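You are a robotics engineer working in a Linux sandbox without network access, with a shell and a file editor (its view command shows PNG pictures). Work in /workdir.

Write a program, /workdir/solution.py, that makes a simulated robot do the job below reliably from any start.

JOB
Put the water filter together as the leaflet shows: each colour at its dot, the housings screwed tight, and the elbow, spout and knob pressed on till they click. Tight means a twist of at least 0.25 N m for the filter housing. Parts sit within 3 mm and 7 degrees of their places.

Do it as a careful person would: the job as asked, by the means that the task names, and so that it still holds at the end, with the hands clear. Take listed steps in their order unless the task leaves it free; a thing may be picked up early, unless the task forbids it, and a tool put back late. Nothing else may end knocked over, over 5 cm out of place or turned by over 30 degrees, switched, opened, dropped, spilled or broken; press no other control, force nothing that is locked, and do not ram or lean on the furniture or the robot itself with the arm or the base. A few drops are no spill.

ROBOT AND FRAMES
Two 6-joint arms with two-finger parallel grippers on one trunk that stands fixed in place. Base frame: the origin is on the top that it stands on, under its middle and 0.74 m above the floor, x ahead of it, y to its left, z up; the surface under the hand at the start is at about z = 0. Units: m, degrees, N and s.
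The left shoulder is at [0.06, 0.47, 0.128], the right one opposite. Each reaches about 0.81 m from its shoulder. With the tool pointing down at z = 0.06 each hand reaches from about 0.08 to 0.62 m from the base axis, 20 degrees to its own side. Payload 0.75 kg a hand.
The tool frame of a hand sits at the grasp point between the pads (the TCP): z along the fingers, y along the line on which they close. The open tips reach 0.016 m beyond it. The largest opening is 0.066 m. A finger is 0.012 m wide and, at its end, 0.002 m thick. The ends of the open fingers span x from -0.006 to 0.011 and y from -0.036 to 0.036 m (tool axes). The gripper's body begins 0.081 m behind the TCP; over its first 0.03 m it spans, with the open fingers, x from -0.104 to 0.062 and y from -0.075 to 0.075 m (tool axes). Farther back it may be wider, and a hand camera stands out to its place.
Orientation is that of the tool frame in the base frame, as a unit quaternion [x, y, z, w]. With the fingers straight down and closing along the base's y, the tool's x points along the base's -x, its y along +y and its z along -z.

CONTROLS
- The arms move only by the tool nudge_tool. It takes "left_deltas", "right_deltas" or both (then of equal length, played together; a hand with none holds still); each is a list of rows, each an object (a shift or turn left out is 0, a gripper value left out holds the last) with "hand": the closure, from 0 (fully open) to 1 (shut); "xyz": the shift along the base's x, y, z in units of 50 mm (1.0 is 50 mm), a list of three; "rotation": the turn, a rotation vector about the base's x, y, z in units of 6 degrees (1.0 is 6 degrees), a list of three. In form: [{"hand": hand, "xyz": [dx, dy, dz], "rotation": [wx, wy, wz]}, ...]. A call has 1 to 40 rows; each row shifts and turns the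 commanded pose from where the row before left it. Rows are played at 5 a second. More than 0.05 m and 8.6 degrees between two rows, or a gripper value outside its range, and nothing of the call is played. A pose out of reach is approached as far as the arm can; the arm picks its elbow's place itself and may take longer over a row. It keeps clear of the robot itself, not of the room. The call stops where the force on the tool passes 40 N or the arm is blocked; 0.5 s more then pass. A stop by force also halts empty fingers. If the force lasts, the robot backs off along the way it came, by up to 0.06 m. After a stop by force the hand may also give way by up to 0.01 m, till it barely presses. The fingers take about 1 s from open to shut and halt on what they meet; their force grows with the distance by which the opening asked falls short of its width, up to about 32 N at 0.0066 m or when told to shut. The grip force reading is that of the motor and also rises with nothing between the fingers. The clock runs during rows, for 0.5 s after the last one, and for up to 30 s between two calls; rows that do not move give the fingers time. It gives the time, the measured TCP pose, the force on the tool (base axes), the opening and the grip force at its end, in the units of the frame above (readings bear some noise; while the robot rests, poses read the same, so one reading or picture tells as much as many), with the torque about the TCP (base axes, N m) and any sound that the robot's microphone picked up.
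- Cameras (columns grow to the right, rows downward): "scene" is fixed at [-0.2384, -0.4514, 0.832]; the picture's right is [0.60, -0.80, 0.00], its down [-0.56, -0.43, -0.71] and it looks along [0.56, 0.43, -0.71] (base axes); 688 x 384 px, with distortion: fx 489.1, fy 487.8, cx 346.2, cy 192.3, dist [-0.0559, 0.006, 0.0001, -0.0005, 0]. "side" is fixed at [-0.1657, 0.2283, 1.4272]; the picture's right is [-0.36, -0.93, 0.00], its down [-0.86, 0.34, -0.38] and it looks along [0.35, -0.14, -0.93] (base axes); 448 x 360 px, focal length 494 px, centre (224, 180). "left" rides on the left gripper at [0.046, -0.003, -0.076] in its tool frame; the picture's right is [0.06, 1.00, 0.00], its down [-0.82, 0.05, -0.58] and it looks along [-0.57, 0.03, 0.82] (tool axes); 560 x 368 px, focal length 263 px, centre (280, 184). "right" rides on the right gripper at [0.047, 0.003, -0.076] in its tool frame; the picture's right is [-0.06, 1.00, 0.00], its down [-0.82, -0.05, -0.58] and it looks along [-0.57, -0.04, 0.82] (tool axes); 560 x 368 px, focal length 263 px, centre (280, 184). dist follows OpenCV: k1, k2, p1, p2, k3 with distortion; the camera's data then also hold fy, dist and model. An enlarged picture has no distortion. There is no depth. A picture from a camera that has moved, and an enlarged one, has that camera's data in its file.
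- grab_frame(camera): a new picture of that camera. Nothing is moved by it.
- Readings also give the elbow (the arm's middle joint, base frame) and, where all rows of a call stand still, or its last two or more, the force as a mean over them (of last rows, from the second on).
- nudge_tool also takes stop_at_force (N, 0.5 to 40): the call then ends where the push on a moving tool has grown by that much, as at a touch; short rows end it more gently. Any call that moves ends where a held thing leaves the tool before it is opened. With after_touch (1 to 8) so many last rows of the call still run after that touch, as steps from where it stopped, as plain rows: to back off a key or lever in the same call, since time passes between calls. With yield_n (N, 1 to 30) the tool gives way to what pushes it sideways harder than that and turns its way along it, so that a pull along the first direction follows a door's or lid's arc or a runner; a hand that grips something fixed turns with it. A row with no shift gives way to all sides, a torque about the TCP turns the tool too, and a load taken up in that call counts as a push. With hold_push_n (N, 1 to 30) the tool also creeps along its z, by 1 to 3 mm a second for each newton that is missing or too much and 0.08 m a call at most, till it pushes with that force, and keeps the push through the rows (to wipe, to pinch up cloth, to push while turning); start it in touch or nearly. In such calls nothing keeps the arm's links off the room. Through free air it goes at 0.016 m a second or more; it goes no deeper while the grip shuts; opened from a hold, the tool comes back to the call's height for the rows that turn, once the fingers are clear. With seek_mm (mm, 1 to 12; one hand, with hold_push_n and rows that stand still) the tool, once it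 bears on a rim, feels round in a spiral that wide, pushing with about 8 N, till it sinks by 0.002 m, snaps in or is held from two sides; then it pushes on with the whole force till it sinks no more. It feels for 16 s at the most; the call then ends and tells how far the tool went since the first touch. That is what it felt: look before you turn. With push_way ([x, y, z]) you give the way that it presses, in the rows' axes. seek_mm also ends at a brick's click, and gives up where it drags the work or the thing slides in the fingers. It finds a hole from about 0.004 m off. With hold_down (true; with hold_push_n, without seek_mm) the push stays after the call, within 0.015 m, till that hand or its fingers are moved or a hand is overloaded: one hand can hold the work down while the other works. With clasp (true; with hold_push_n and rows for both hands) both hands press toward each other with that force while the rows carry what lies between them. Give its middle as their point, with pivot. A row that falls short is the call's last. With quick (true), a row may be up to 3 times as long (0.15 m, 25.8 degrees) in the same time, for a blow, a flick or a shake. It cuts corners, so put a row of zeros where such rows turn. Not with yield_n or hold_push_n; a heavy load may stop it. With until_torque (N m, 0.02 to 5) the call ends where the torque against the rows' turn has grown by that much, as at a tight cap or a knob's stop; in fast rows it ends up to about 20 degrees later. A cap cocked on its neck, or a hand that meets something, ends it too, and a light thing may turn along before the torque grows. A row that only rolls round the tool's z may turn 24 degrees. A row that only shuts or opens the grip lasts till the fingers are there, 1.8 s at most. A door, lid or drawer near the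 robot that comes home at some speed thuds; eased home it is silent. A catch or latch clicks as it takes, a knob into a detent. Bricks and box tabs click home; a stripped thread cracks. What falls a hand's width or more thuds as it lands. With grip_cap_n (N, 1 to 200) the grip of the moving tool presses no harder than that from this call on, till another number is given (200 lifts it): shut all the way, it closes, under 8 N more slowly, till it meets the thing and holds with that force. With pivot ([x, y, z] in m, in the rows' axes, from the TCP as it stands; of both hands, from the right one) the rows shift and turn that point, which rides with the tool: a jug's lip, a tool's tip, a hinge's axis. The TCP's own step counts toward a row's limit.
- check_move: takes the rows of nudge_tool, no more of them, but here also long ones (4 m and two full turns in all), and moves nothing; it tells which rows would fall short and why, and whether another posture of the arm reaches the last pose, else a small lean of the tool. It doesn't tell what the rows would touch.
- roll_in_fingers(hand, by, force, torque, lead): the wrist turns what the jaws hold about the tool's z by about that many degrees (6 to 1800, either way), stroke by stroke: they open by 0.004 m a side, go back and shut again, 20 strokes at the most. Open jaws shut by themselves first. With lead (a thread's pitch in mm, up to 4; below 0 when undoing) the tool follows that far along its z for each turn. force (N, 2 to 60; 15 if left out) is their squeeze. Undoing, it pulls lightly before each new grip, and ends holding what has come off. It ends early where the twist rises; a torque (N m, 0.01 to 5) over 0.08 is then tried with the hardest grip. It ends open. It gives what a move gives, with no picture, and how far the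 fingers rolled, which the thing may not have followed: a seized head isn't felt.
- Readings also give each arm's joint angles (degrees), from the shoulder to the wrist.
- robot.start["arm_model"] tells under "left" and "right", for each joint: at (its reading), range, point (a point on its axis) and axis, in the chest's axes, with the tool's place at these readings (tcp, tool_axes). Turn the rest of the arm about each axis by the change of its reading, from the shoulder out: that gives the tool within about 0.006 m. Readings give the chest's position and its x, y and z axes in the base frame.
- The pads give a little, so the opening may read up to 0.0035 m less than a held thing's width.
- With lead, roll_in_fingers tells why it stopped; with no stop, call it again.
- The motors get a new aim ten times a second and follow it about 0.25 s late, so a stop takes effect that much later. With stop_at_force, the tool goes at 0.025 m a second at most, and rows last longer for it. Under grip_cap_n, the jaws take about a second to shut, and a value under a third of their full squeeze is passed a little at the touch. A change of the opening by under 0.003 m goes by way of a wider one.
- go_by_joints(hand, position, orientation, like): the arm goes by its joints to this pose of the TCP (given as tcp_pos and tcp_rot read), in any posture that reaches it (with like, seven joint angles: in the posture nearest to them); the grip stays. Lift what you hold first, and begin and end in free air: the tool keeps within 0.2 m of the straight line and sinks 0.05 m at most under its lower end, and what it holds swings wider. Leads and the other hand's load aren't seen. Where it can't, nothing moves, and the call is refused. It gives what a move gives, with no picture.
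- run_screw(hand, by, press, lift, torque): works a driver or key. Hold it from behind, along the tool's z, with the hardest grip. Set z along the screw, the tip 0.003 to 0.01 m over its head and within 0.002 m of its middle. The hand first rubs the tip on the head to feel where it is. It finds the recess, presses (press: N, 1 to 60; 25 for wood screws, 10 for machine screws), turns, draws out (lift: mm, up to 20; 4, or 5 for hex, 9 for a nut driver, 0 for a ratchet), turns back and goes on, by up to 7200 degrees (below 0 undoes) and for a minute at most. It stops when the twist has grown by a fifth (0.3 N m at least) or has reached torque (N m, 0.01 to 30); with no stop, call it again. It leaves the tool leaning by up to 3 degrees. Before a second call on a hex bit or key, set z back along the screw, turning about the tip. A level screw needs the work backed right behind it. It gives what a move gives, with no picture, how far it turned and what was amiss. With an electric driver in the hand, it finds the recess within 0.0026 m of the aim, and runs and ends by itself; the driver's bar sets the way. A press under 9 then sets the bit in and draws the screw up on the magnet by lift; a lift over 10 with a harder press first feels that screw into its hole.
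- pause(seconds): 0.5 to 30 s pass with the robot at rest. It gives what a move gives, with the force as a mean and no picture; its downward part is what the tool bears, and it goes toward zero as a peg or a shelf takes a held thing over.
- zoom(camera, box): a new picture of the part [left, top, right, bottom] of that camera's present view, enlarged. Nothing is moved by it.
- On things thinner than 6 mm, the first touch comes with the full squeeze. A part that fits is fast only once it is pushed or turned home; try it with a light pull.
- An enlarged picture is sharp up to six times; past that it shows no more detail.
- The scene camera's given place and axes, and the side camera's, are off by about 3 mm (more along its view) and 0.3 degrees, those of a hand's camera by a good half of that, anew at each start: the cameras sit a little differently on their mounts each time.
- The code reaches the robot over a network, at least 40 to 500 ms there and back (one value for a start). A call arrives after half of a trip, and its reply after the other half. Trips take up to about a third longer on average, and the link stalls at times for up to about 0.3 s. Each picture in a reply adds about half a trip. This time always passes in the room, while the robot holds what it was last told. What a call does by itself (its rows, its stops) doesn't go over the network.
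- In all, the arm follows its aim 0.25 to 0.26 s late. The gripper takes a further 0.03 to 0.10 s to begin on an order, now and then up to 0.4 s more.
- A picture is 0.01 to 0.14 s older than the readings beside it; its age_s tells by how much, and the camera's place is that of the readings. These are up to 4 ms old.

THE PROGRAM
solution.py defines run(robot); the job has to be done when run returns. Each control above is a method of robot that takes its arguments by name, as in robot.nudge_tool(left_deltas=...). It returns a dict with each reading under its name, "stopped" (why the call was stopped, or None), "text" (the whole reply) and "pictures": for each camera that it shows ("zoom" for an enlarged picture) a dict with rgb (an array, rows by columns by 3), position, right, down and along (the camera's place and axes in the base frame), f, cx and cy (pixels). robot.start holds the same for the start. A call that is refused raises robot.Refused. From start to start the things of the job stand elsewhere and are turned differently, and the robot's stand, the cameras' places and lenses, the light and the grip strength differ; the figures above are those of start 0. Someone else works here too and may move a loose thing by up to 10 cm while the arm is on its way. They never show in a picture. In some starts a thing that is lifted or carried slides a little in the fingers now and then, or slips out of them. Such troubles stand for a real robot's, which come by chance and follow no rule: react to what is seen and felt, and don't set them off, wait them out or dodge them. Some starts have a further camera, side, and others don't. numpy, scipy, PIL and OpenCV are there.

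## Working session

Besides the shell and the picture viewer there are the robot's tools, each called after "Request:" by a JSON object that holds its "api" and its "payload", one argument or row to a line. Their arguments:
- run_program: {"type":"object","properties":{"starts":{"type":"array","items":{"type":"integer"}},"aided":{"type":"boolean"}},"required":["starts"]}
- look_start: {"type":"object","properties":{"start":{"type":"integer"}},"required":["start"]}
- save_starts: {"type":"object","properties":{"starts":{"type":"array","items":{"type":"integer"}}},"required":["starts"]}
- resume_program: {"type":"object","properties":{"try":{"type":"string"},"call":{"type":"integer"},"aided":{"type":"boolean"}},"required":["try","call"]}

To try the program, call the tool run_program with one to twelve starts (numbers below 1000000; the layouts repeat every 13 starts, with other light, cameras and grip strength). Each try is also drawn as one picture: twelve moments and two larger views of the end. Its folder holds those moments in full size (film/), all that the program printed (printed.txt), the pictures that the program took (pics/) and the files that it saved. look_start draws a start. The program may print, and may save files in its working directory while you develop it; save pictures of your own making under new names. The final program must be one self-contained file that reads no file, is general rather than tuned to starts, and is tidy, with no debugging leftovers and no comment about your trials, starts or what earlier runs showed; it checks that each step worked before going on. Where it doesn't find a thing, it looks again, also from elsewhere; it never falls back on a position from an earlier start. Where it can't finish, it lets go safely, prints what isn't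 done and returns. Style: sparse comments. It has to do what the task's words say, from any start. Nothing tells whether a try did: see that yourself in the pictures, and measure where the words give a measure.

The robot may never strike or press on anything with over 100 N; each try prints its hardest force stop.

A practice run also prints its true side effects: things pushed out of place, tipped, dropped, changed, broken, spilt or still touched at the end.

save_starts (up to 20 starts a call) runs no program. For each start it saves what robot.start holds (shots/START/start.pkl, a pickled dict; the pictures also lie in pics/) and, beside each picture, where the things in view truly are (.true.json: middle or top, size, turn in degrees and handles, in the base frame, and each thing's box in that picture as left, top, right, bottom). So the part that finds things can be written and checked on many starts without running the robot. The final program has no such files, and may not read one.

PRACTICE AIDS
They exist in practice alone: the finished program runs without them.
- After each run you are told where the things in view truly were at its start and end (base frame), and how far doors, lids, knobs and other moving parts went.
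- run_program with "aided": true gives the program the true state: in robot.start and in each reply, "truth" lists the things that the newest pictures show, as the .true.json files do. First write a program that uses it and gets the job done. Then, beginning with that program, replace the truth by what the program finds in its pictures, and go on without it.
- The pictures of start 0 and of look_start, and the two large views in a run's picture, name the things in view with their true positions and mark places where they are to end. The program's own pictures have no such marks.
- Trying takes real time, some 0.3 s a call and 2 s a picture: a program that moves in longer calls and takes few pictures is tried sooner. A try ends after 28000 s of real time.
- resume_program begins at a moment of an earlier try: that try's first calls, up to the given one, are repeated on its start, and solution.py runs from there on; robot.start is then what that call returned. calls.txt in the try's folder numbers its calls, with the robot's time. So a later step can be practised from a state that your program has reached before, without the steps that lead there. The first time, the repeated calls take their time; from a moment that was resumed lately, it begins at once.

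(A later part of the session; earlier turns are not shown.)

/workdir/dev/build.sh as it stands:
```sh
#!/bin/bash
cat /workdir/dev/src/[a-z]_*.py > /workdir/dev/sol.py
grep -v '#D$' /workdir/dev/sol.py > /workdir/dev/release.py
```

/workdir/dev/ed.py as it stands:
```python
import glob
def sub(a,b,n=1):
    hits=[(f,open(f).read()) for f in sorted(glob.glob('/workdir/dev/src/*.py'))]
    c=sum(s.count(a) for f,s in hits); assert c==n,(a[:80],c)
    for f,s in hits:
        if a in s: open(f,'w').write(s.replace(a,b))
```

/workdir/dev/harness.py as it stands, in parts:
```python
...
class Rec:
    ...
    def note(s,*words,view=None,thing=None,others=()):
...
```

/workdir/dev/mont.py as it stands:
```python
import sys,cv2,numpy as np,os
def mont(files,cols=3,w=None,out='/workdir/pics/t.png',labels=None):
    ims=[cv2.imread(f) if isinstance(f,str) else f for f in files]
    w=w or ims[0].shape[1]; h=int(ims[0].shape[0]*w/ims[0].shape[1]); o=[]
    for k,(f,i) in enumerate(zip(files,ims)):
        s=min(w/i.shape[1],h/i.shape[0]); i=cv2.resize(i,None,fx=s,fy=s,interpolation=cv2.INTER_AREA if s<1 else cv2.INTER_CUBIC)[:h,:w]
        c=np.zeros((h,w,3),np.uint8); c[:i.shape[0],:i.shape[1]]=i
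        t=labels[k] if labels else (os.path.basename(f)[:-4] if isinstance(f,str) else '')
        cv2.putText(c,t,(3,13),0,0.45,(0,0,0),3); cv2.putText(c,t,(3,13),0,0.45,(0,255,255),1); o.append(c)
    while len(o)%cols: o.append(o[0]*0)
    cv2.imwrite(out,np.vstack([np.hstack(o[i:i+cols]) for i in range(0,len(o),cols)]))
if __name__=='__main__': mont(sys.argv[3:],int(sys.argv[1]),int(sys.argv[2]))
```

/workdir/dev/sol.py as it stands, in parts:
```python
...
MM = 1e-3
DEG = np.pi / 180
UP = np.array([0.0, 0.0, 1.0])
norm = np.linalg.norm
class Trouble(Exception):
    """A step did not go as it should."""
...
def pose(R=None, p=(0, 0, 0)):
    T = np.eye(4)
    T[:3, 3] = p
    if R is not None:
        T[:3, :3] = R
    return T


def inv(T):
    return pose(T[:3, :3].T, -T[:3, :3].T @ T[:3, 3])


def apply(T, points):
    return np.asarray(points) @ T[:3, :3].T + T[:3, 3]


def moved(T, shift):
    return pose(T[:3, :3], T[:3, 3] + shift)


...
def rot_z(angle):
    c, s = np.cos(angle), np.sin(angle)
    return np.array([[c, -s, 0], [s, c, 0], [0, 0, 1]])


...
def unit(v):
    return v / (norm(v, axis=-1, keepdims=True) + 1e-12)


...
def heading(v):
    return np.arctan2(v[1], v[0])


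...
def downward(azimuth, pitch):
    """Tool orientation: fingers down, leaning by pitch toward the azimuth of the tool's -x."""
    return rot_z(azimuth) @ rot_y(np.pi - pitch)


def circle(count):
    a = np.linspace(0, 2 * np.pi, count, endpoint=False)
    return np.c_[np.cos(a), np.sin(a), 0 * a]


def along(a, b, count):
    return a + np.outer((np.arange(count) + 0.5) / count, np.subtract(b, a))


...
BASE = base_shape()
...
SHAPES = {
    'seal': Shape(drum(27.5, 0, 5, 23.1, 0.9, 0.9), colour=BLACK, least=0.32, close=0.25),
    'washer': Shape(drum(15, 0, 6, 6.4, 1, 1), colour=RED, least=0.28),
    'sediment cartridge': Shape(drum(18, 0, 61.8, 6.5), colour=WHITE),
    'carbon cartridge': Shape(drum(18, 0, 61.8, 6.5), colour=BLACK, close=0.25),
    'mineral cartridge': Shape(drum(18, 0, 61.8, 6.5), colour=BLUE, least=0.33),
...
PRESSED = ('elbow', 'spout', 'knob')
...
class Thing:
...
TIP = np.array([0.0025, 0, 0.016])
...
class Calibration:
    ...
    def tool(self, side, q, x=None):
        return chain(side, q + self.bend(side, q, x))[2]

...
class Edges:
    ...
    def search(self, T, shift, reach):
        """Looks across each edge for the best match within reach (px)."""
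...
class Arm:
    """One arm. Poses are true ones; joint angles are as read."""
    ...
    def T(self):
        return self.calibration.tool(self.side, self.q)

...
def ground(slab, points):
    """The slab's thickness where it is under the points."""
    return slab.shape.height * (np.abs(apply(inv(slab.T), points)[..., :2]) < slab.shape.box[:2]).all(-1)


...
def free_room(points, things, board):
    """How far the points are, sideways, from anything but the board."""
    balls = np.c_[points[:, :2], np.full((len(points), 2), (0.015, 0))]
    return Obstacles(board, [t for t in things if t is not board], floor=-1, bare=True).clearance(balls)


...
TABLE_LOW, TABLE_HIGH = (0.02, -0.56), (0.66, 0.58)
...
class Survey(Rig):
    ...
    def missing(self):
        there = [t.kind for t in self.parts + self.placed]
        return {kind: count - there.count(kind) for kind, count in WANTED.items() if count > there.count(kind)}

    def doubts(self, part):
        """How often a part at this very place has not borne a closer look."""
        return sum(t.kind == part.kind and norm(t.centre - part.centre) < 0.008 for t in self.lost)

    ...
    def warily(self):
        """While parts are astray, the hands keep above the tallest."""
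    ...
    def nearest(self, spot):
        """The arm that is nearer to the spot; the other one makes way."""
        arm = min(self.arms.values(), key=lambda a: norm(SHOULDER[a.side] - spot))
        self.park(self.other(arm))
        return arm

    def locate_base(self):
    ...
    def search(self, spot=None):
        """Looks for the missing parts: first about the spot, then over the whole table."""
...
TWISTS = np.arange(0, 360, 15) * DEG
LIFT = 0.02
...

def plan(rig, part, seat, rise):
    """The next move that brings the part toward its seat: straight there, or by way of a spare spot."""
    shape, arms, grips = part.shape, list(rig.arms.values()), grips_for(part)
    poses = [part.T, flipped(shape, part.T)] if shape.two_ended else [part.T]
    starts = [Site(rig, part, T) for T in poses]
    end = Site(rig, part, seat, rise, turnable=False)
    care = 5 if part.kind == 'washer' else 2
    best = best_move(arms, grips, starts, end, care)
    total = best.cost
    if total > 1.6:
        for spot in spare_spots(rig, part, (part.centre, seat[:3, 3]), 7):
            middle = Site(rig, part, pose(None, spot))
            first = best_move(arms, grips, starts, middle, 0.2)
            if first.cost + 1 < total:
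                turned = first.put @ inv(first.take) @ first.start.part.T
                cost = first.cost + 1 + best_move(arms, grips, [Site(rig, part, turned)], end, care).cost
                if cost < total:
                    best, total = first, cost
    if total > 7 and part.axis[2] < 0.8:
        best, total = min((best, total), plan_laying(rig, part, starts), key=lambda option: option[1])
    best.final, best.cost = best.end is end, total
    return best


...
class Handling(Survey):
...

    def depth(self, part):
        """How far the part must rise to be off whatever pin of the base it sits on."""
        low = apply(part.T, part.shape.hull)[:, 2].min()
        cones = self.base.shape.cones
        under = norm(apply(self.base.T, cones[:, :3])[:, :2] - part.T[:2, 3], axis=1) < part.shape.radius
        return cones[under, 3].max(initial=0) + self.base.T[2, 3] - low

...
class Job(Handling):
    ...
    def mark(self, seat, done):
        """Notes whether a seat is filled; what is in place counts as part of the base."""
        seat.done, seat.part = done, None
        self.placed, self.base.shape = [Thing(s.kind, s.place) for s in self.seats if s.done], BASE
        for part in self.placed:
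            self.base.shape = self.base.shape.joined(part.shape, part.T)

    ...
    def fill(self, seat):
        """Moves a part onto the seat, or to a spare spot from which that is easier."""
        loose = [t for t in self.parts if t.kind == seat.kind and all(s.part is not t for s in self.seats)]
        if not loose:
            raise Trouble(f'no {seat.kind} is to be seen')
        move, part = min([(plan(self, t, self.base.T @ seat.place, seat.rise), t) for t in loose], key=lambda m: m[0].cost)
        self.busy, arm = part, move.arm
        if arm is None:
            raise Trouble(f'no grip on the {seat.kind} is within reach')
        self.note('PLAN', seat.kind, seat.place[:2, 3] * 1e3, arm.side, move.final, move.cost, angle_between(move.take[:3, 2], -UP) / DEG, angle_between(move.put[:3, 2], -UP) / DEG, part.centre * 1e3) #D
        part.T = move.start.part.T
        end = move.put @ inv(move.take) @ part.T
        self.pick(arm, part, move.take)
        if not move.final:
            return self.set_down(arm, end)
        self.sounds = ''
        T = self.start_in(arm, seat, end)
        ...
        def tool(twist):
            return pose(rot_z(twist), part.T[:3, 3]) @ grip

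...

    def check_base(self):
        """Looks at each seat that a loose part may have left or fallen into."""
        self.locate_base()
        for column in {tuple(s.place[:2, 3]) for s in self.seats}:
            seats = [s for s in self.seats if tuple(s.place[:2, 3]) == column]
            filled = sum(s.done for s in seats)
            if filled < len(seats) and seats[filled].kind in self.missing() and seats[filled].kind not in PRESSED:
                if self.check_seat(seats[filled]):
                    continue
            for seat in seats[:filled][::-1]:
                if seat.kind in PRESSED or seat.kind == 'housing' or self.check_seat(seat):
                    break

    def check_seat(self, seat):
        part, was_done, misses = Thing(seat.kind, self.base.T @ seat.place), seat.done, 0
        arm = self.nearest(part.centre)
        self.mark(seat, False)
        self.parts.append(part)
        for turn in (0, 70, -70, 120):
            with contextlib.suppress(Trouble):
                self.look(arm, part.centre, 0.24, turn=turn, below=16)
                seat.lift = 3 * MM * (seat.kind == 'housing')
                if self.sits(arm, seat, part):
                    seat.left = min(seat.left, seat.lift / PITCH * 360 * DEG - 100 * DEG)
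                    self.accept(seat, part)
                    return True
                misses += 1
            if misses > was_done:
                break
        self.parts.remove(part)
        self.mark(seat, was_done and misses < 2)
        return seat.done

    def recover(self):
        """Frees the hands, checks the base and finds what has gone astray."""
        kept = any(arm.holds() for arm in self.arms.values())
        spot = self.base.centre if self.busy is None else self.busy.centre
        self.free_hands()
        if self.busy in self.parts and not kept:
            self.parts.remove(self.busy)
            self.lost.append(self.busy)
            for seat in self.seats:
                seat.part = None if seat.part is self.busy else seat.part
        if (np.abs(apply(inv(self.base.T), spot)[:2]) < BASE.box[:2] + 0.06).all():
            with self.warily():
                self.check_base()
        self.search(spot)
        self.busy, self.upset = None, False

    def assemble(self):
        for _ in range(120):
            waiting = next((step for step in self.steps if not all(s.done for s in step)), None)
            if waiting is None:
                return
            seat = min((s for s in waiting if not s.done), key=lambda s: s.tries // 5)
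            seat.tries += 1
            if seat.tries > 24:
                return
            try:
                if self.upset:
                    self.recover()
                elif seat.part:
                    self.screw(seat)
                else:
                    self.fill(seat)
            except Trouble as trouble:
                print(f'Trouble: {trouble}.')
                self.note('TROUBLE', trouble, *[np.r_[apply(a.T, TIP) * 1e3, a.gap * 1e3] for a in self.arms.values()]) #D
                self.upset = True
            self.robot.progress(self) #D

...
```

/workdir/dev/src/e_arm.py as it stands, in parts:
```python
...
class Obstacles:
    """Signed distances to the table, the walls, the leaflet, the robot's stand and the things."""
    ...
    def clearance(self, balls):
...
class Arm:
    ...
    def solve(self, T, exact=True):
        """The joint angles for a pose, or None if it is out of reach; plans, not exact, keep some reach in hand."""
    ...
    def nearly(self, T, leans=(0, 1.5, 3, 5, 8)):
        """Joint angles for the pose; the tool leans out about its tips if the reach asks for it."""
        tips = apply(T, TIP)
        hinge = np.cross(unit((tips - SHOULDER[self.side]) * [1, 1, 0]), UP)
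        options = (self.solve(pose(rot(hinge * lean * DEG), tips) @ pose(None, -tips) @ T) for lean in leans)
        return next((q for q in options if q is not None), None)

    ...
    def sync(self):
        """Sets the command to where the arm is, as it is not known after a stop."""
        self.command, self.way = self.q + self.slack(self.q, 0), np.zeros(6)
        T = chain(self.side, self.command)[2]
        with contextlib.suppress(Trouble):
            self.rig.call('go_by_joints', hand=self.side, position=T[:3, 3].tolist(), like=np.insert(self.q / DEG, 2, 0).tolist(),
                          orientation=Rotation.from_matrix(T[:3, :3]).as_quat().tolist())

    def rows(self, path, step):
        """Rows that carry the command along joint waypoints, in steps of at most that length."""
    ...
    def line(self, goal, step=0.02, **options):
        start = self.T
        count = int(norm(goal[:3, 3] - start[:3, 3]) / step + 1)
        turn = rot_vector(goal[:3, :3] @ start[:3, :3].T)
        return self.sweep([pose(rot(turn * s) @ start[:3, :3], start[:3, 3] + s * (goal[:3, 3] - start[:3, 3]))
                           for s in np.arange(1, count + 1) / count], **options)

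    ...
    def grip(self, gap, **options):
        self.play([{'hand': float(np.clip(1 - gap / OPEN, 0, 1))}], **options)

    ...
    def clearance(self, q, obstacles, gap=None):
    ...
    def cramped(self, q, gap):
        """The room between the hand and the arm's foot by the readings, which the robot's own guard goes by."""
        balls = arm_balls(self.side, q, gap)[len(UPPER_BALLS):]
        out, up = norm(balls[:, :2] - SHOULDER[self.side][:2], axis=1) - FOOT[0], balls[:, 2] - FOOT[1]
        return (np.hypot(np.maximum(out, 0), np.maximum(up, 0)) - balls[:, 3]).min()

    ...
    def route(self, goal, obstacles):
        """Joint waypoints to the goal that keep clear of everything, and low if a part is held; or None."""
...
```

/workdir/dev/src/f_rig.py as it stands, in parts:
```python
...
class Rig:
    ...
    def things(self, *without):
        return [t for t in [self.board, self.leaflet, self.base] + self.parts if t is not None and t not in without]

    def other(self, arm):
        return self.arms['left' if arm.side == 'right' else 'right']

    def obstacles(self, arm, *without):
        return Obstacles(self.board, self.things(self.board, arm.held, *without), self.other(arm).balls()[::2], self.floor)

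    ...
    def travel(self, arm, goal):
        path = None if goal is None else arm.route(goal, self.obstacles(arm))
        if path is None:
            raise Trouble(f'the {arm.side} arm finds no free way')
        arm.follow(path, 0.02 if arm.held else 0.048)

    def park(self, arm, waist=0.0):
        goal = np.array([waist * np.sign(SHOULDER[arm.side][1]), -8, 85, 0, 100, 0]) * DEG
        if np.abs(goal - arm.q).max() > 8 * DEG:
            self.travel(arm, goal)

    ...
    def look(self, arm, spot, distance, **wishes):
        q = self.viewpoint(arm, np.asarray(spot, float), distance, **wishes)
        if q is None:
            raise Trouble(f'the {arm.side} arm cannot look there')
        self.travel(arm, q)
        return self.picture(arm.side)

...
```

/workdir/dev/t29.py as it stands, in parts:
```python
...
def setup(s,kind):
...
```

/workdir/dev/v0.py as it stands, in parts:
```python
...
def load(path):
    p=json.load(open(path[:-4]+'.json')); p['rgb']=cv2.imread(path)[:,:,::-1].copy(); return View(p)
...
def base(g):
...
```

```bash
cd /workdir/dev; cat t31.py; echo ------; cat t29.py; echo -----; cat t25.py; echo ----; cat harness.py; cat devrun.py
```

```text
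# look at carry routes
from ds import *
from t29 import setup
import sys
import matplotlib; matplotlib.use('Agg')
import matplotlib.pyplot as P
fig,ax=P.subplots(4,4,figsize=(16,8)); ax=iter(ax.ravel())
for s,kind in itertools.product((4,7,11,9),('seal','mineral cartridge','housing','spout')):
    rig,seat=setup(s,kind); part=[t for t in rig.parts if t.kind==kind][0]
    move=plan(rig,part,rig.base.T@seat.place,seat.rise); arm=move.arm
    for a in rig.arms.values(): a.q=np.array([0,-8,85,0,100,0])*DEG; a.held=None
    part.T=move.start.part.T; arm.held=part; arm.grasp=inv(move.take)@part.T; arm.gap=2*part.shape.radius
    arm.q=arm.nearly(moved(move.take,UP*.02)); goal=arm.nearly(moved(move.put,UP*((seat.rise if move.final else LIFT)+part.shape.slide)))
    A=next(ax); k=Arm.kept_low
    for f in (lambda s,p,c:p,k):
        Arm.kept_low=f; t0=time.time(); path=[arm.q]+arm.route(goal,rig.obstacles(arm)); dt=time.time()-t0
        Q=np.vstack([np.linspace(a,b,10) for a,b in zip(path,path[1:])]); T=[rig.calibration.tool(arm.side,q)@arm.grasp for q in Q]
        low=[apply(t,part.shape.hull)[:,2].min() for t in T]; c=np.array([apply(t,part.shape.middle)[:2] for t in T]); d=np.r_[0,np.cumsum(norm(np.diff(c,axis=0),axis=1))]
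        A.plot(d,low); arm.command=arm.q.copy(); arm.way=np.zeros(6); n=len(arm.rows(np.array(path[1:]),.02))
    A.set_title(f'{s} {kind} {move.final} {dt:.1f}s {n} rows',fontsize=9); A.set_ylim(0,.22)
P.tight_layout(); P.savefig('/workdir/pics/t.png',dpi=80)
------
# coverage of the planner for parts that were dropped and rolled
from ds import *
import sys,sol
def setup(s,kind):
    rig,views=pickle.load(open(f'/tmp/found{s}.pkl','rb'))
    for t in rig.things(): t.shape=Thing(t.kind,t.T).shape
    rig.__class__=Job; rig.steps=leaflet_steps(); rig.seats=sum(rig.steps,[]); rig.tried=[]; rig.lost=[]; rig.floor=0; rig.busy=None
    for seat in rig.seats:
        if seat.kind==kind: return rig,seat
        p=[t for t in rig.parts if t.kind==seat.kind]
        if p: rig.parts.remove(p[0])
        rig.mark(seat,True)
def drop(rig,part,seat,rs):
    sh=part.shape; ob=Obstacles(rig.board,rig.things(rig.board,part),floor=-1,bare=True)
    def state(c,ax):
        hull=c+np.outer(np.linspace(-1,1,5),ax)*sh.height/2
        z=ground(rig.board,hull); return z
    for _ in range(100):
        c=part.centre+rs.uniform(0,1)*((rig.base.T@seat.place)[:3,3]-part.centre)+rs.normal(0,.03,3); a=rs.uniform(0,7)
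        R=tipped(a,np.pi/2); way=R[:,1]*rs.choice([-1,1]); last=None; lev=None
        for d in np.arange(0,rs.exponential(.15)+.003,.002):
            p=c+way*d; z=state(p*[1,1,0],R[:,2])
            level=z[2]
            t=resting(part.kind,R,p,level)
            pts=np.vstack([apply(t.T,sh.radius*circle(16)+UP*h) for h in np.linspace(0,sh.height,6)])
            if ob.clearance(np.c_[pts,0*pts[:,0]]).min()<0 or (pts[:,2]<ground(rig.board,pts)-1e-4).any() or p[0]<-.03 or p[1]<-.58: break
            last=t
        if last is not None: part.T=last.T; return
if __name__=='__main__':
  rs=np.random.default_rng(int(sys.argv[2]) if len(sys.argv)>2 else 0); fails=[]; n=0
  for s in eval(sys.argv[1]):
    for kind in ('housing','mineral cartridge','housing','sediment cartridge'):
        rig,seat=setup(s,kind); ps=[t for t in rig.parts if t.kind==kind]; part=ps[rs.integers(len(ps))]
        drop(rig,part,seat,rs); t0=time.time(); T0=part.T.copy(); w=''; n+=1
        for _ in range(4):
            move=plan(rig,part,rig.base.T@seat.place,seat.rise)
            if move.arm is None: w+='FAIL'; fails.append((s,kind,rig.parts.index(part),part.T.copy())); break
            w+=f"{move.arm.side[0]}{angle_between(move.take[:3,2],-UP)/DEG:.0f}/{angle_between(move.put[:3,2],-UP)/DEG:.0f}>"
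            part.T=move.put@inv(move.take)@move.start.part.T
            if move.final: break
        print(s,kind[:4],(apply(T0,part.shape.middle)*1e3).round(),w,round(time.time()-t0),'s',end=' | ',flush=True)
    print()
  print(len(fails),'of',n); pickle.dump(fails,open(f'/tmp/fails{sys.argv[2]}.pkl','wb'))
-----
"""smoke test: replays from checkpoints"""
import sol,harness,os,sys,traceback,io,contextlib
os.makedirs('/tmp/rp',exist_ok=True); os.chdir('/tmp/rp')
run=sys.argv[1]; rp=harness.Replay(run); full=rp.R
for n in map(int,sys.argv[2:]):
    rp.R=full[:n+90]; rp.i=n
    j=n
    while 'left_tcp_pos' not in full[j][2]: j-=1
    rp.start=harness.unpack(full[j][2])
    rec=harness.Rec(rp); out=io.StringIO()
    with contextlib.redirect_stdout(out):
        try:
            job=harness.restore(f'{run}/ck/c{n}',rec); rp.i=n
            for s in job.seats: s.__dict__.setdefault('left',sol.THREAD)
            job.assemble()
        except SystemExit: pass
        except Exception: print(traceback.format_exc()[-700:])
    L=[l[:110] for l in out.getvalue().split('\n') if not any(w in l for w in(' trim ',' low ','Trouble:','ck c'))]
    print('==',n,*L[:7],*(['...']+L[-7:] if 'Error' in out.getvalue() else []),sep='\n')
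----
"""dev only: records the robot's replies, logs to out.txt"""
import os, sys, pickle, time, contextlib, traceback, copy, numpy as np, cv2
np.set_printoptions(suppress=True,linewidth=220,precision=3)
class Refused(Exception): pass
def pack(r):
    r=dict(r); r['pictures']={k:{**p,'rgb':cv2.imencode('.png',np.asarray(p['rgb']),[cv2.IMWRITE_PNG_COMPRESSION,1])[1]} for k,p in (r.get('pictures') or {}).items()}; return r
def unpack(r):
    r=dict(r); r['pictures']={k:{**p,'rgb':cv2.imdecode(p['rgb'],1)} for k,p in r['pictures'].items()}; return r
class Rec:
    def __init__(s,robot):
        s.robot=robot; s.start=robot.start; s.Refused=robot.Refused; s.n=0; s.f=open('rec.pkl','wb'); pickle.dump(('start',{},pack(robot.start)),s.f); s.last=robot.start; s.clock=0
    def note(s,*words,view=None,thing=None,others=()):
        tag=''
        if view is not None:
            import ds,os
            s.k=s.__dict__.get('k',0)+1; tag=f'[{s.k}]'; os.makedirs('fits',exist_ok=True)
            cv2.imwrite(f'fits/{s.k:03d}_{words[0]}.jpg',ds.show(view,[thing] if thing else []),[cv2.IMWRITE_JPEG_QUALITY,88])
            v=copy.copy(view); v.calibration=None; v.maps={}; v.rgb=cv2.imencode('.jpg',v.rgb,[cv2.IMWRITE_JPEG_QUALITY,97])[1]; v.hidden=cv2.imencode('.png',v.hidden)[1]
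            lite=lambda t:(t.kind,t.T.copy(),t.shape.given if t.kind=='base' else None,t.score)
            with open('notes.pkl','ab') as g: pickle.dump((s.k,words[0],v,lite(thing),[lite(t) for t in others if t is not thing and not (t.kind==thing.kind=='base')]),g)
        f=lambda w:np.array2string(w.astype(float),precision=1 if np.abs(w).max()>1.6 or len(w)!=3 or w[0]<.2 else 3,separator=',').replace(' ','') if isinstance(w,np.ndarray) else f'{w:.2f}' if isinstance(w,(float,np.floating)) else w
        print(f'{s.n}@{s.clock:.0f}{tag}',*map(f,words))
    def progress(s,job):
        checkpoint(job,f'c{s.n}',True)
    def __getattr__(s,name):
        if name.startswith('__'): raise AttributeError(name)
        def call(**k):
            r=getattr(s.robot,name)(**k); s.n+=1; s.last=r; s.clock=r.get('clock',s.clock); pickle.dump((name,k,pack(r)),s.f); s.f.flush(); return r
        return call
def records(d):
    out=[]
    with open(d+'/rec.pkl','rb') as f:
        while True:
            try: out.append(pickle.load(f))
            except Exception: return out
def save(obj,name,rig):
    r=rig.robot; rig.robot=None
    try: pickle.dump(obj,open(name,'wb'))
    finally: rig.robot=r
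def logged(main):
    def run(robot):
        t=time.process_time()
        with open('out.txt','w',buffering=1) as f, contextlib.redirect_stdout(f):
            try: res=main(Rec(robot))
            except Exception: res=traceback.format_exc()[-600:]; print(traceback.format_exc())
        print(res,'cpu',round(time.process_time()-t))
    return run

def checkpoint(rig,name,quiet=False):
    for t in rig.things()+rig.lost+[rig.busy]:
        if t: t.edges=[]
    fixed=rig.fixed; rig.fixed={k:copy.copy(v) for k,v in fixed.items()}
    for v in rig.fixed.values(): v.rgb=v.hidden=None
    os.makedirs('ck',exist_ok=True); save((rig,rig.robot.n),'ck/'+name+'.ck',rig); rig.fixed=fixed; print('ck',name)
def restore(path,robot):
    rig,n=pickle.load(open('/workdir/runs/'+path+'.ck','rb')); rig.robot=robot; robot.n=n
    import sol
    for t in rig.parts: t.shape=sol.SHAPES[t.kind]
    for t in rig.lost: t.shape=sol.SHAPES[t.kind]
    rig.mark(rig.seats[0],rig.seats[0].done)
    for a in rig.arms.values(): a.read(robot.start); a.sync()
    return rig

class Replay:
    """plays recorded replies back; pictures are matched in order"""
    Refused=Refused
    def __init__(s,run):
        s.R=records('/workdir/runs/'+run); s.start=unpack(s.R[0][2]); s.i=0
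    def __getattr__(s,name):
        if name.startswith('__'): raise AttributeError(name)
        def call(**k):
            if name in('zoom','grab_frame'):
                s.i+=1
                while s.i<len(s.R) and s.R[s.i][0]!=name: s.i+=1
                if s.i>=len(s.R): raise SystemExit
            elif s.i+1>=len(s.R): raise SystemExit
            elif s.R[s.i+1][0]==name: s.i+=1
            return unpack(s.R[s.i][2])
        return call

def notes(run):
    import sol
    def thing(kind,T,given,score):
        t=sol.Thing(kind,T); t.score=score
        if given: t.shape=sol.Shape(given[0],given[1],given[2] or None,sol.PLATE)
        return t
    with open((run if run.startswith('/') else '/workdir/runs/'+run)+'/notes.pkl','rb') as f:
        while True:
            try: k,tag,v,t,o=pickle.load(f)
            except EOFError: return
            v.rgb=cv2.imdecode(v.rgb,1); v.hidden=cv2.imdecode(v.hidden,0)
            yield k,tag,v,thing(*t),[thing(*x) for x in o]
import sys; sys.path.insert(0,'/workdir/dev')
import sol, harness
run = harness.logged(sol.run)
```

```bash
cd /workdir/dev; cat src/c_kin.py; cat t24.py; cat sumry.sh
```

```text
# ---------------------------------------------------------------- the arms' geometry

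SIDES = ('left', 'right')
SHOULDER = {'left': np.array([0.06, 0.47, 0.128]), 'right': np.array([0.06, -0.47, 0.128])}
UPPER, FORE, HAND = np.array([0.06, 0, 0.3]), 0.3, 0.1997
JOINT_LOW = np.array([-170, -100, 22, -170, 14, -170]) * DEG
JOINT_HIGH = np.array([170, 66, 168, 170, 122, 170]) * DEG
FOOT = 0.113, 0.082  # radius and height
OPEN = 0.066
TIP = np.array([0.0025, 0, 0.016])


def chain(side, q):
    """Poses of the upper arm, the forearm and the tool."""
    upper = pose(rot_z(q[0]) @ rot_y(q[1]), SHOULDER[side])
    fore = pose(upper[:3, :3] @ rot_y(q[2]) @ rot_z(q[3]), apply(upper, UPPER))
    R = fore[:3, :3] @ rot_y(q[4]) @ rot_z(q[5])
    return upper, fore, pose(R, apply(fore, UP * FORE) + R[:, 2] * HAND)


def joint_axes(links):
    upper, fore, tool = links
    wrist = apply(fore, UP * FORE)
    return (np.array([upper[:3, 3]] * 2 + [fore[:3, 3]] * 2 + [wrist] * 2),
            np.array([UP, upper[:3, 1], upper[:3, 1], fore[:3, 2], fore[:3, 1], tool[:3, 2]]))


def joints_for(side, T):
    w = T[:3, 3] - T[:3, 2] * HAND - SHOULDER[side]
    d, length, crook = norm(w), norm(UPPER), np.arctan2(UPPER[0], UPPER[2])
    a = np.arccos(np.clip((length ** 2 + d * d - FORE ** 2) / (2 * length * d), -1, 1))
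    b = np.arccos(np.clip((d * d - length ** 2 - FORE ** 2) / (2 * FORE * length), -1, 1))
    q = [heading(w), np.arctan2(norm(w[:2]), w[2]) - a - crook, b + crook]
    M = (rot_z(q[0]) @ rot_y(q[1] + q[2])).T @ T[:3, :3]
    return np.array(q + [heading(M[:, 2]), np.arccos(np.clip(M[2, 2], -1, 1)), np.arctan2(M[2, 1], -M[2, 0])])


def gravity_torque(side, q):
    links = chain(side, q)
    points, axes = joint_axes(links)
    torque = np.zeros(6)
    for mass, link, spot, n in zip((0.8, 0.9, 0.9), links, (UPPER / 2, UP * FORE / 2, (-0.012, 0, -0.11)), (2, 4, 6)):
        lever = apply(link, spot) - points[:n]
        torque[:n] += 9.8 * mass * (axes[:n, 1] * lever[:, 0] - axes[:n, 0] * lever[:, 1])
    return torque


def mirrored(rows):
    return np.array([(x, s * y, z, r) for x, y, z, r in rows for s in ((1, -1) if y else (1,))], float) * MM


# Spheres (x, y, z, r) that cover the links; the fingers' y counts outward from their pads.
UPPER_BALLS = mirrored([(0, 22, z, 34) for z in (120, 180, 240, 295)] + [(60, 22, 300, 36)])
FORE_BALLS = mirrored([(0, 0, z, 46) for z in (50, 110, 170, 230, 295)])
HAND_BALLS = mirrored([(0, 0, z, 42) for z in (-190, -160, -130)] + [(x, y, -97, 17) for x in (-16, 14) for y in (0, 30, 60)]
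                      + [(x, 12, z, 17) for x, z in ((-55, -118), (-86, -98), (-86, -122))] + [(48, 0, -82, 16), (32, 0, -98, 14)])
FINGER_BALLS = mirrored([(x, 1.2, 14.8, 1.2) for x in (-1.6, 2.5, 6.6)] + [(x, 2.6, 7, 2.2) for x in (-3.2, 2.5, 7.8)]
                        + [(x, 4.4, -3, 3) for x in (-6, 2, 10)] + [(x, 6.8, -15, 4) for x in (-9, 2, 12)]
                        + [(x, 9.5, -28, 5.5) for x in (-12, 13)] + [(x, 13, -43, 9) for x in (-14, 0, 16)]
                        + [(x, 17, -63, 14) for x in (-11, 13)])
FINGER_HULLS = [np.array(h) * MM for h in (
    [(8, -0.6, 17), (-3, -0.6, 17), (8, 2.5, 17), (-24, 4, -45), (24, 4, -45), (25, 18, -45), (-24, 18, -45)],
    [(x, y, z) for x, z in ((23, -32), (29, -41), (-5, -45), (20, -60), (-24, -70)) for y in (2, 34)])]


def finger_balls(gap):
    return FINGER_BALLS + np.outer(np.sign(FINGER_BALLS[:, 1]), [0, gap / 2, 0, 0])


def placed(T, balls):
    return np.c_[apply(T, balls[:, :3]), balls[:, 3]]


def arm_balls(side, q, gap):
    upper, fore, tool = chain(side, q)
    return np.vstack([placed(upper, UPPER_BALLS), placed(fore, FORE_BALLS), placed(tool, HAND_BALLS),
                      placed(tool, finger_balls(gap))])


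class Calibration:
    """Kalman filter for what the readings miss: joint offsets, sag, camera mounts; and the base's place."""

    def __init__(self):
        names = ('left', 'right', 'scene', 'side')
        self.camera = {name: slice(6 * i, 6 * i + 6) for i, name in enumerate(names)}
        self.offset = {'left': slice(24, 30), 'right': slice(30, 36)}
        self.sag = {'left': slice(36, 40), 'right': slice(40, 44)}
        self.base = slice(44, 47)
        self.x = np.zeros(47)
        self.x[36:44] = np.tile([-0.02, -0.14, -0.2, -0.27], 2) * DEG
        self.P = np.diag(np.r_[np.tile([1.5 * MM] * 3 + [0.25 * DEG] * 3, 2),
                               np.tile([2.5 * MM] * 2 + [5 * MM] + [0.3 * DEG] * 3, 2),
                               np.full(12, 2.5 * DEG), np.tile([0.03, 0.08, 0.15, 0.2], 2) * DEG, 1, 1, 1] ** 2)

    def bend(self, side, q, x=None):
        x = self.x if x is None else x
        return x[self.offset[side]] + np.r_[0, x[self.sag[side]], 0] * gravity_torque(side, q)

    def tool(self, side, q, x=None):
        return chain(side, q + self.bend(side, q, x))[2]

    def base_pose(self, x=None):
        bx, by, yaw = (self.x if x is None else x)[self.base]
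        return pose(rot_z(yaw), (bx, by, BOARD.height))

    def free_base(self, T, spread):
        self.x[self.base] = T[0, 3], T[1, 3], heading(T[:3, 0])
        self.P[self.base, :] = self.P[:, self.base] = 0
        self.P[self.base, self.base] = np.diag([spread, spread, spread / 0.1]) ** 2

    def loosen_base(self, spread):
        self.P[self.base, self.base] += np.diag([spread, spread, spread / 0.15]) ** 2

    def update(self, error, noise, states, gate=np.inf):
        """Drives error(x) to zero; returns False, and changes nothing, if it is too unlikely."""
        states = np.r_[tuple(states)]
        x = self.x
        for _ in range(3):
            e = error(x)
            J = np.zeros((len(e), len(x)))
            for i in states:
                J[:, i] = (error(x + 1e-5 * (np.arange(len(x)) == i)) - e) / 1e-5
            S = J @ self.P @ J.T + noise
            K = self.P @ J.T @ np.linalg.inv(S)
            innovation = e + J @ (self.x - x)
            x, last = self.x - K @ innovation, x
            if norm(x - last) < 2e-3:
                break
        self.surprise = innovation @ np.linalg.solve(S, innovation)
        if self.surprise > gate:
            return False
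        self.x, self.P = x, self.P - K @ S @ K.T
        return True


from ds import *
import sys,sol
for s in eval(sys.argv[1]):
    rig,views=pickle.load(open(f'/tmp/found{s}.pkl','rb')); t0=time.time()
    for t in rig.things(): t.shape=Thing(t.kind,t.T).shape
    rig.__class__=Job; rig.steps=leaflet_steps(); rig.seats=sum(rig.steps,[]); rig.tried=[]; rig.lost=[]; rig.floor=0
    out=[]
    for seat in rig.seats:
        w=''
        for _ in range(5):
            loose=[t for t in rig.parts if t.kind==seat.kind]
            if not loose: w+='NONE'; break
            move,part=rig.choose(seat) if hasattr(rig,'choose') else min([(plan(rig,t,rig.base.T@seat.place,seat.rise),t) for t in loose],key=lambda m:m[0].cost)
            if move.arm is None: w+=f'FAIL{(part.centre*1e3).round()}t{angle_between(part.axis,UP)/DEG:.0f}'; rig.parts.remove(part); break
            w+=f"{'' if part.kind==seat.kind else '*'}{move.arm.side[0]}{angle_between(move.take[:3,2],-UP)/DEG:.0f}/{angle_between(move.put[:3,2],-UP)/DEG:.0f}"
            part.T=move.put@inv(move.take)@move.start.part.T
            if move.final: rig.parts.remove(part); w+=f'({move.cost:.1f})'*bool(move.cost>2.5); break
            w+='>'
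        rig.mark(seat,True); out.append(seat.kind[:2]+':'+w)
    print(s,round(time.time()-t0),'s',*out,flush=True)
#!/bin/bash
# usage: sumry.sh RUNNUMBER [starts]
r=$1; shift
for d in $(if [ $# -gt 0 ]; then for s in "$@"; do echo /workdir/runs/${r}_start$s; done; else ls -dv /workdir/runs/${r}_*; fi); do
python - $d <<'PY'
import sys,re
d=sys.argv[1]; s=int(d.split('start')[1]); out=[]; cur=''; last=None; n=0
for l in open(d+'/out.txt'):
    w=l.split()
    if len(w)<2: continue
    if w[1]=='PLAN': cur=w[2][:4]
    t=None
    if w[1]=='TROUBLE': t=re.sub(r'\[.*|stopped in row.*hand\):|; the comm.*|\(the read.*|\bthe ','',' '.join(w[2:])).strip(); t=f'{cur}:{t}'
    elif w[1]=='screwed': t='S'+'/'.join(w[2:5])
    elif 'Error' in l or l.startswith('Not done') or l.startswith('The filter') or 'crack' in l: t=l.strip()[:70]
    if t is None: continue
    if t==last: n+=1; continue
    if n: out[-1]+=f' x{n+1}'
    n=0; last=t; out.append((w[0].split('@')[0]+' ' if w[1]=='TROUBLE' else '')+t)
if n: out[-1]+=f' x{n+1}'
print(f'== {s} (L{s%13})',' | '.join(out[:22]+['...']*(len(out)>23)+out[22:][-1:]))
PY
done
```

```bash
cd /workdir/dev; cat > t31.py <<'EOF'
# look at carry routes
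from ds import *
from t29 import setup
import sys
k=Arm.kept_low
for s,kind in itertools.product((4,7,11,9),('seal','mineral cartridge','housing','spout')):
    rig,seat=setup(s,kind); part=[t for t in rig.parts if t.kind==kind][0]
    move=plan(rig,part,rig.base.T@seat.place,seat.rise); arm=move.arm
    for a in rig.arms.values(): a.q=np.array([0,-8,85,0,100,0])*DEG; a.held=None
    part.T=move.start.part.T; arm.held=part; arm.grasp=inv(move.take)@part.T; arm.gap=2*part.shape.radius
    arm.q=arm.nearly(moved(move.take,UP*.02)); goal=arm.nearly(moved(move.put,UP*((seat.rise if move.final else LIFT)+part.shape.slide)))
    for f in (lambda s,p,c:p,k):
        Arm.kept_low=f; t0=time.time(); path=[arm.q]+arm.route(goal,rig.obstacles(arm)); dt=time.time()-t0
        Q=np.vstack([np.linspace(a,b,10) for a,b in zip(path,path[1:])]); T=[rig.calibration.tool(arm.side,q)@arm.grasp for q in Q]
        low=np.array([apply(t,part.shape.hull)[:,2].min() for t in T]); c=np.array([apply(t,part.shape.middle)[:2] for t in T]); d=np.r_[0,np.cumsum(norm(np.diff(c,axis=0),axis=1))]
        arm.command=arm.q.copy(); arm.way=np.zeros(6); n=len(arm.rows(np.array(path[1:]),.02))
        print(f'{s} {kind[:6]} {move.final} {dt:.1f}s {n} rows len {d[-1]:.2f}',(np.interp(np.linspace(.02,.98,12)*d[-1],d,low)*1e3).round().astype(int))
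EOF
time python t31.py
```

```text
4 seal True 0.0s 21 rows len 0.24 [ 95  96  97  98  99 100 101 101 102 103 103 104]
4 seal True 0.3s 19 rows len 0.23 [23 36 37 38 43 59 71 78 79 93 98 84]
4 minera False 0.1s 54 rows len 0.67 [ 66 228 203 184 171 162 160 162 169 181 198 188]
4 minera False 0.7s 51 rows len 0.65 [ 17  26  29  45  54  50  97 160 151  92  80  57]
4 housin True 0.1s 20 rows len 0.21 [ 59 161 164 167 168 169 170 169 168 166 163 160]
4 housin True 0.5s 21 rows len 0.19 [ 38  81 126 160 169 169 164 161 160 158 155 152]
4 spout True 0.1s 19 rows len 0.23 [106 114 116 118 119 120 120 119 118 117 115 112]
4 spout True 0.6s 19 rows len 0.23 [ 36  33  39  43  45  50  52  54  68  79  88 101]
7 seal True 0.1s 25 rows len 0.31 [100 109 113 115 117 118 118 116 114 112 109 105]
7 seal True 0.4s 26 rows len 0.30 [ 24  35  38  41  42  80  82  66  60  75 101  91]
7 minera True 0.1s 31 rows len 0.37 [ 82 167 182 193 201 205 207 205 200 190 176 157]
7 minera True 0.6s 32 rows len 0.35 [ 35  38  42  53 110  93  95 112 170 162 140 104]
7 housin False 0.1s 50 rows len 0.63 [159 161 163 164 165 165 164 163 162 160 158 155]
7 housin False 1.2s 60 rows len 0.62 [ 35  42 141 142 159  52 120 161 100  68  53  39]
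7 spout False 0.1s 20 rows len 0.26 [52 55 57 58 58 59 58 58 57 55 54 52]
7 spout False 0.5s 20 rows len 0.26 [37 40 42 43 48 51 50 50 49 48 45 38]
11 seal True 0.0s 21 rows len 0.23 [ 97  97  97  97  98  98  99  99 100 101 102 103]
11 seal True 0.2s 23 rows len 0.23 [58 91 88 76 60 50 55 70 75 89 99 90]
11 minera True 0.1s 37 rows len 0.52 [123 165 175 182 187 189 189 187 182 176 167 156]
11 minera True 0.6s 39 rows len 0.51 [ 35  41  49  55  53  61 122 163 159 159 159 104]
11 housin True 0.1s 20 rows len 0.21 [ 57 161 163 165 166 167 167 167 166 165 163 160]
11 housin True 0.4s 21 rows len 0.19 [ 39  83 125 158 167 167 162 159 158 157 153 146]
11 spout True 0.1s 17 rows len 0.17 [ 93 113 116 118 119 120 120 120 119 117 115 111]
11 spout True 0.7s 14 rows len 0.16 [35 34 33 39 44 52 60 68 76 86 92 89]
9 seal True 0.1s 26 rows len 0.32 [103 104 104 104 104 104 104 104 104 104 103 103]
9 seal True 0.3s 26 rows len 0.31 [ 20  27  44  44  44  51  66  69  81  81 102  91]
9 minera False 0.0s 22 rows len 0.33 [67 76 83 88 92 93 93 91 88 83 76 67]
9 minera False 0.3s 24 rows len 0.33 [24 37 39 44 47 56 55 54 57 53 52 39]
9 housin True 0.1s 20 rows len 0.21 [ 57 161 163 165 166 166 167 166 166 164 162 160]
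9 housin True 0.4s 20 rows len 0.19 [ 40  84 124 158 166 166 161 158 157 156 154 152]
9 spout True 0.1s 19 rows len 0.29 [ 82  88  93  98 101 103 103 103 101  97  93  86]
9 spout True 0.6s 21 rows len 0.29 [36 36 41 45 48 50 50 50 48 70 88 87]
real	0m20.374s
user	0m19.731s
sys	0m0.740s
```

```bash
cd /workdir/dev; cat src/a_geom.py | sed -n 1,104p | grep -n "def \|^[A-Z]" ; grep -n "def downward" -A6 src/a_geom.py; grep -v ' trim \|  low \|  turn\|^ck' ../runs/037_start24/out.txt | grep -n "^7[6-9][0-9]@" | cut -c1-170 | head -20; ls ../runs/037_start24/ck | sort -V | tail -8; ls ../runs/037_start17/ck | sort -V | tr '\n' ' '
```

```text
12:MM = 1e-3
13:DEG = np.pi / 180
14:UP = np.array([0.0, 0.0, 1.0])
24:def pose(R=None, p=(0, 0, 0)):
32:def inv(T):
36:def apply(T, points):
40:def moved(T, shift):
44:def rot(vector):
48:def rot_y(angle):
53:def rot_z(angle):
58:def rot_vector(R):
62:def exp_pose(x):
66:def log_pose(T):
70:def unit(v):
74:def angle_between(a, b):
78:def heading(v):
82:def wrap(angle):
86:def tipped(azimuth, tilt):
91:def downward(azimuth, pitch):
96:def circle(count):
101:def along(a, b, count):
91:def downward(azimuth, pitch):
92-    """Tool orientation: fingers down, leaning by pitch toward the azimuth of the tool's -x."""
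93-    return rot_z(azimuth) @ rot_y(np.pi - pitch)
94-
95-
96-def circle(count):
97-    a = np.linspace(0, 2 * np.pi, count, endpoint=False)
230:760@1078 grip -1.74 [-0.4,0.,-1.8] [-0.7,-0.9,-3.3] gap 52.90 22.60
231:764@1084[128] held housing 0.67 [-0.8,-0.1,0.2] [-0.3,-0.1,-0.]
232:769@1092 PLAN housing [-85.,31.] left True 0.13 8.00 8.00 [258.3,-19.7,56.5]
233:774@1103[129] sight housing 0.56 [0.442,1.5,0.42] z 12.42 tilt 0.22
234:777@1106[130] sight housing 0.59 [0.1,-0.2,0.1] z 12.55 tilt 0.15
235:781@1112 grip -0.74 [0.3,1.8,-0.7] [-0.,1.7,-0.9] gap 53.40 23.20
236:783@1117 HEARD thud
238:784@1118 TROUBLE the left arm was stopped: stopped in row 11 (left hand): the held thing left the tool; the commanded pose is now the measured one [366.,36.3,219.3,0.
239:793@1127[131] base 0.75 1.93 [0.,-0.1,-0.3] [0.403,0.015,-1.571]
240:794@1127[132] seated housing 0.06 [2.7,1.,0.] [1.,-3.6,0.]
241:797@1130[133] base 0.73 0.58 [-0.,0.1,0.1] [0.403,0.015,-1.572]
242:798@1130[134] seated cap 0.51 [0.3,0.6,-2.7] [-0.,-0.6,-0.]
243:798@1130 DONE cap
c1253.ck
c1315.ck
c1377.ck
c1439.ck
c1501.ck
c1614.ck
c1739.ck
c1864.ck
c141.ck c178.ck c213.ck c220.ck c235.ck c265.ck c315.ck c335.ck c364.ck c400.ck c422.ck c452.ck c466.ck c591.ck c732.ck c873.ck c1014.ck c1155.ck c1296.ck c1437.ck c1578.ck c1723.ck c1864.ck c2005.ck c2146.ck 
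```

```bash
cd /workdir/dev; cat > e.py <<'EOF'
from ed import sub
sub('''    def check_base(self):
        """Looks at each seat that a loose part may have left or fallen into."""
        self.locate_base()
        for column in {tuple(s.place[:2, 3]) for s in self.seats}:
            seats = [s for s in self.seats if tuple(s.place[:2, 3]) == column]
            filled = sum(s.done for s in seats)
            if filled < len(seats) and seats[filled].kind in self.missing() and seats[filled].kind not in PRESSED:
                if self.check_seat(seats[filled]):
                    continue
            for seat in seats[:filled][::-1]:
                if seat.kind in PRESSED or seat.kind == 'housing' or self.check_seat(seat):
                    break
''','''    def stacks(self):
        """The seats at each place of the base, from the bottom up."""
        places = sorted({tuple(s.place[:2, 3]) for s in self.seats})
        return [[s for s in self.seats if tuple(s.place[:2, 3]) == place] for place in places]

    def check_empty_seats(self):
        """Looks whether a missing part has fallen into its seat."""
        for stack in self.stacks():
            seat = next((s for s in stack if not s.done), None)
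            if seat and not seat.part and seat.kind in self.missing() and seat.kind not in PRESSED:
                self.check_seat(seat)

    def check_filled_seats(self):
        """Looks for parts that were knocked off their seats; one counts as such if it is then found loose."""
        for stack in self.stacks():
            for seat in [s for s in stack if s.done or s.part][::-1]:
                if seat.kind in PRESSED or seat.kind == 'housing' or self.check_seat(seat):
                    break
                gone = Thing(seat.kind, self.base.T @ seat.place)
                self.lost.append(gone)
                self.search(gone.centre)
                if seat.kind in self.missing():
                    self.mark(seat, True)
                if seat.done or any(norm(t.centre - gone.centre) < 0.02 for t in self.parts):
                    break
''')
sub('''            with contextlib.suppress(Trouble):
                self.look(arm, part.centre, 0.24, turn=turn, below=16)
''','''            with contextlib.suppress(Trouble), self.warily():
                self.look(arm, part.centre, 0.24, turn=turn, below=16)
''')
sub('''        part, was_done, misses = Thing(seat.kind, self.base.T @ seat.place), seat.done, 0
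        arm = self.nearest(part.centre)
''','''        part, was_done, misses = Thing(seat.kind, self.base.T @ seat.place), seat.done, 0
        with self.warily():
            arm = self.nearest(part.centre)
''')
sub('''        if (np.abs(apply(inv(self.base.T), spot)[:2]) < BASE.box[:2] + 0.06).all():
            with self.warily():
                self.check_base()
        self.search(spot)
''','''        at_base = (np.abs(apply(inv(self.base.T), spot)[:2]) < BASE.box[:2] + 0.06).all()
        if at_base:
            with self.warily():
                self.locate_base()
            self.check_empty_seats()
        self.search(spot)
        if at_base:
            self.check_filled_seats()
''')
sub('''        move, part = min([(plan(self, t, self.base.T @ seat.place, seat.rise), t) for t in loose], key=lambda m: m[0].cost)
        self.busy, arm = part, move.arm
        if arm is None:
            raise''','''        moves = [(plan(self, t, self.base.T @ seat.place, seat.rise), t) for t in loose]
        move, part = min(moves, key=lambda m: m[0].cost - 10 * bool(ground(self.base, m[1].centre)))
        self.busy, arm = part, move.arm
        if arm is None and self.doubts(part):
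            self.upset = True
            return self.shove(part)
        if arm is None:
            raise''')
sub('''def plan(rig, part, seat, rise):''','''def plan_shove(rig, part):
    """An arm, and the poses in which its shut fingers push the part to where it has more room."""
    others, skin = rig.things(rig.board, part), apply(part.T, part.shape.hull)
    obstacles, itself = Obstacles(rig.board, others), Obstacles(rig.board, [part], bare=True)
    shifts = np.vstack([length * circle(4) @ rot_z(heading(part.axis)).T for length in (0.05, 0.08, 0.11)])
    room = np.minimum(free_room(part.centre + shifts, others, rig.board), 0.08) - 0.1 * norm(shifts, axis=1)
    for shift in shifts[np.argsort(-room)]:
        track = skin + np.multiply.outer(np.linspace(0, 1, 5), shift)[:, None]
        gaps = [free_room(points, others, rig.board).min() for points in track]
        off_table = (track[-1, :, :2] < np.add(TABLE_LOW, 0.04)).any()
        if off_table or min(gaps) < min(gaps[0], 0) - 3 * MM or (track[..., 2] < ground(rig.board, track) - 4 * MM).any():
            continue
        behind = part.centre + unit(shift) * (((skin - part.centre) @ unit(shift)).min() - 0.025)
        behind[2] = skin[:, 2].min() + max(0.8 * min(part.shape.radius, part.shape.height / 2), 4 * MM)
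        points = np.vstack([behind + UP * 0.07, behind + UP * 0.03, along(behind, behind + shift + 0.015 * unit(shift), 5)])
        for pitch, arm, yaw in itertools.product(np.array([0, 15, -15, 30, -30, 45, -45]) * DEG, rig.arms.values(), TWISTS[::2]):
            R = downward(yaw, pitch)
            path = [arm.solve(pose(R, point - R @ TIP), exact=False) for point in points]
            if all(q is not None for q in path) and np.abs(np.diff(path, axis=0)).max() < 40 * DEG:
                if min(arm.clearance(q, itself, 0) for q in path[:3]) > 2 * MM:
                    if min(min(arm.clearance(q, obstacles, 0), arm.cramped(q, 0)) for q in path) > 2 * MM:
                        return arm, [pose(R, point - R @ TIP) for point in points]
    raise Trouble(f'the {part.kind} is out of reach')


def plan(rig, part, seat, rise):''')
sub('''    def depth(self, part):''','''    def shove(self, part):
        arm, poses = plan_shove(self, part)
        self.note('SHOVE', arm.side, apply(poses[2], TIP) * 1e3, apply(poses[-1], TIP) * 1e3, poses[0][:3, 2]) #D
        self.park(self.other(arm))
        arm.grip(0)
        self.travel(arm, arm.nearly(poses[0]))
        arm.line(poses[2], 0.01)
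        arm.line(poses[-1], 0.005)
        arm.line(poses[-2], 0.01)
        part.T = moved(part.T, (poses[-1] - poses[2])[:3, 3] * 0.8)

    def depth(self, part):''')
sub('if seat.tries > 24:','if seat.tries > 18:')
EOF
python e.py && ./build.sh && cat > t32.py <<'EOF'
from ds import *
import harness,sol,sys
rig,n=pickle.load(open('/workdir/runs/037_start24/ck/c1253.ck','rb'))
for t in rig.parts: t.shape=sol.SHAPES[t.kind]
rig.mark(rig.seats[0],True)
for t in rig.parts+rig.lost: print(t.kind,(t.centre*1e3).round(),t.axis)
part=min([t for t in rig.parts+rig.lost if t.kind=='housing'],key=lambda t:norm(t.centre-[.14,.36,0]))
if part not in rig.parts: rig.parts.append(part)
seat=[s for s in rig.seats if not s.done][0]
for k in range(3):
    t0=time.time(); move=plan(rig,part,rig.base.T@seat.place,seat.rise); print('plan',move.arm and move.arm.side,move.cost,time.time()-t0)
    if move.arm: break
    t0=time.time(); arm,poses=plan_shove(rig,part); print(arm.side,apply(poses[2],TIP),apply(poses[-1],TIP),poses[0][:3,:3],time.time()-t0)
    d=(poses[-1]-poses[2])[:3,3]; part.T=moved(part.T,d-.025*unit(d)); print(part.centre)
EOF
python t32.py
```

```text
flow limiter [194. 101.   9.] [ 0.001 -0.003  1.   ]
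check valve [ 241. -138.   21.] [-0.005 -0.005  1.   ]
knob [220.  61.  22.] [0.002 0.    1.   ]
elbow [ 296. -174.   31.] [-0.001  0.003  1.   ]
spout [ 280. -225.   31.] [0.004 0.001 1.   ]
housing [138. 362.  24.] [0.849 0.529 0.003]
sediment cartridge [376. 214.  42.] [-0.005 -0.005  1.   ]
housing [367.  35. 200.] [ 0.008 -0.008  1.   ]
housing [138. 362.  24.] [0.85  0.527 0.009]
housing [137. 359.  24.] [0.848 0.529 0.009]
housing [138. 362.  24.] [0.85  0.527 0.003]
housing [138. 362.  23.] [0.85  0.526 0.003]
housing [138. 362.  23.] [0.85  0.526 0.001]
plan None inf 0.40596842765808105Traceback (most recent call last):
  File "/workdir/dev/t32.py", line 13, in <module>
    t0=time.time(); arm,poses=plan_shove(rig,part); print(arm.side,apply(poses[2],TIP),apply(poses[-1],TIP),poses[0][:3,:3],time.time()-t0)
                              ~~~~~~~~~~^^^^^^^^^^
  File "/workdir/dev/sol.py", line 1772, in plan_shove
    raise Trouble(f'the {part.kind} is out of reach')
sol.Trouble: the housing is out of reach
```

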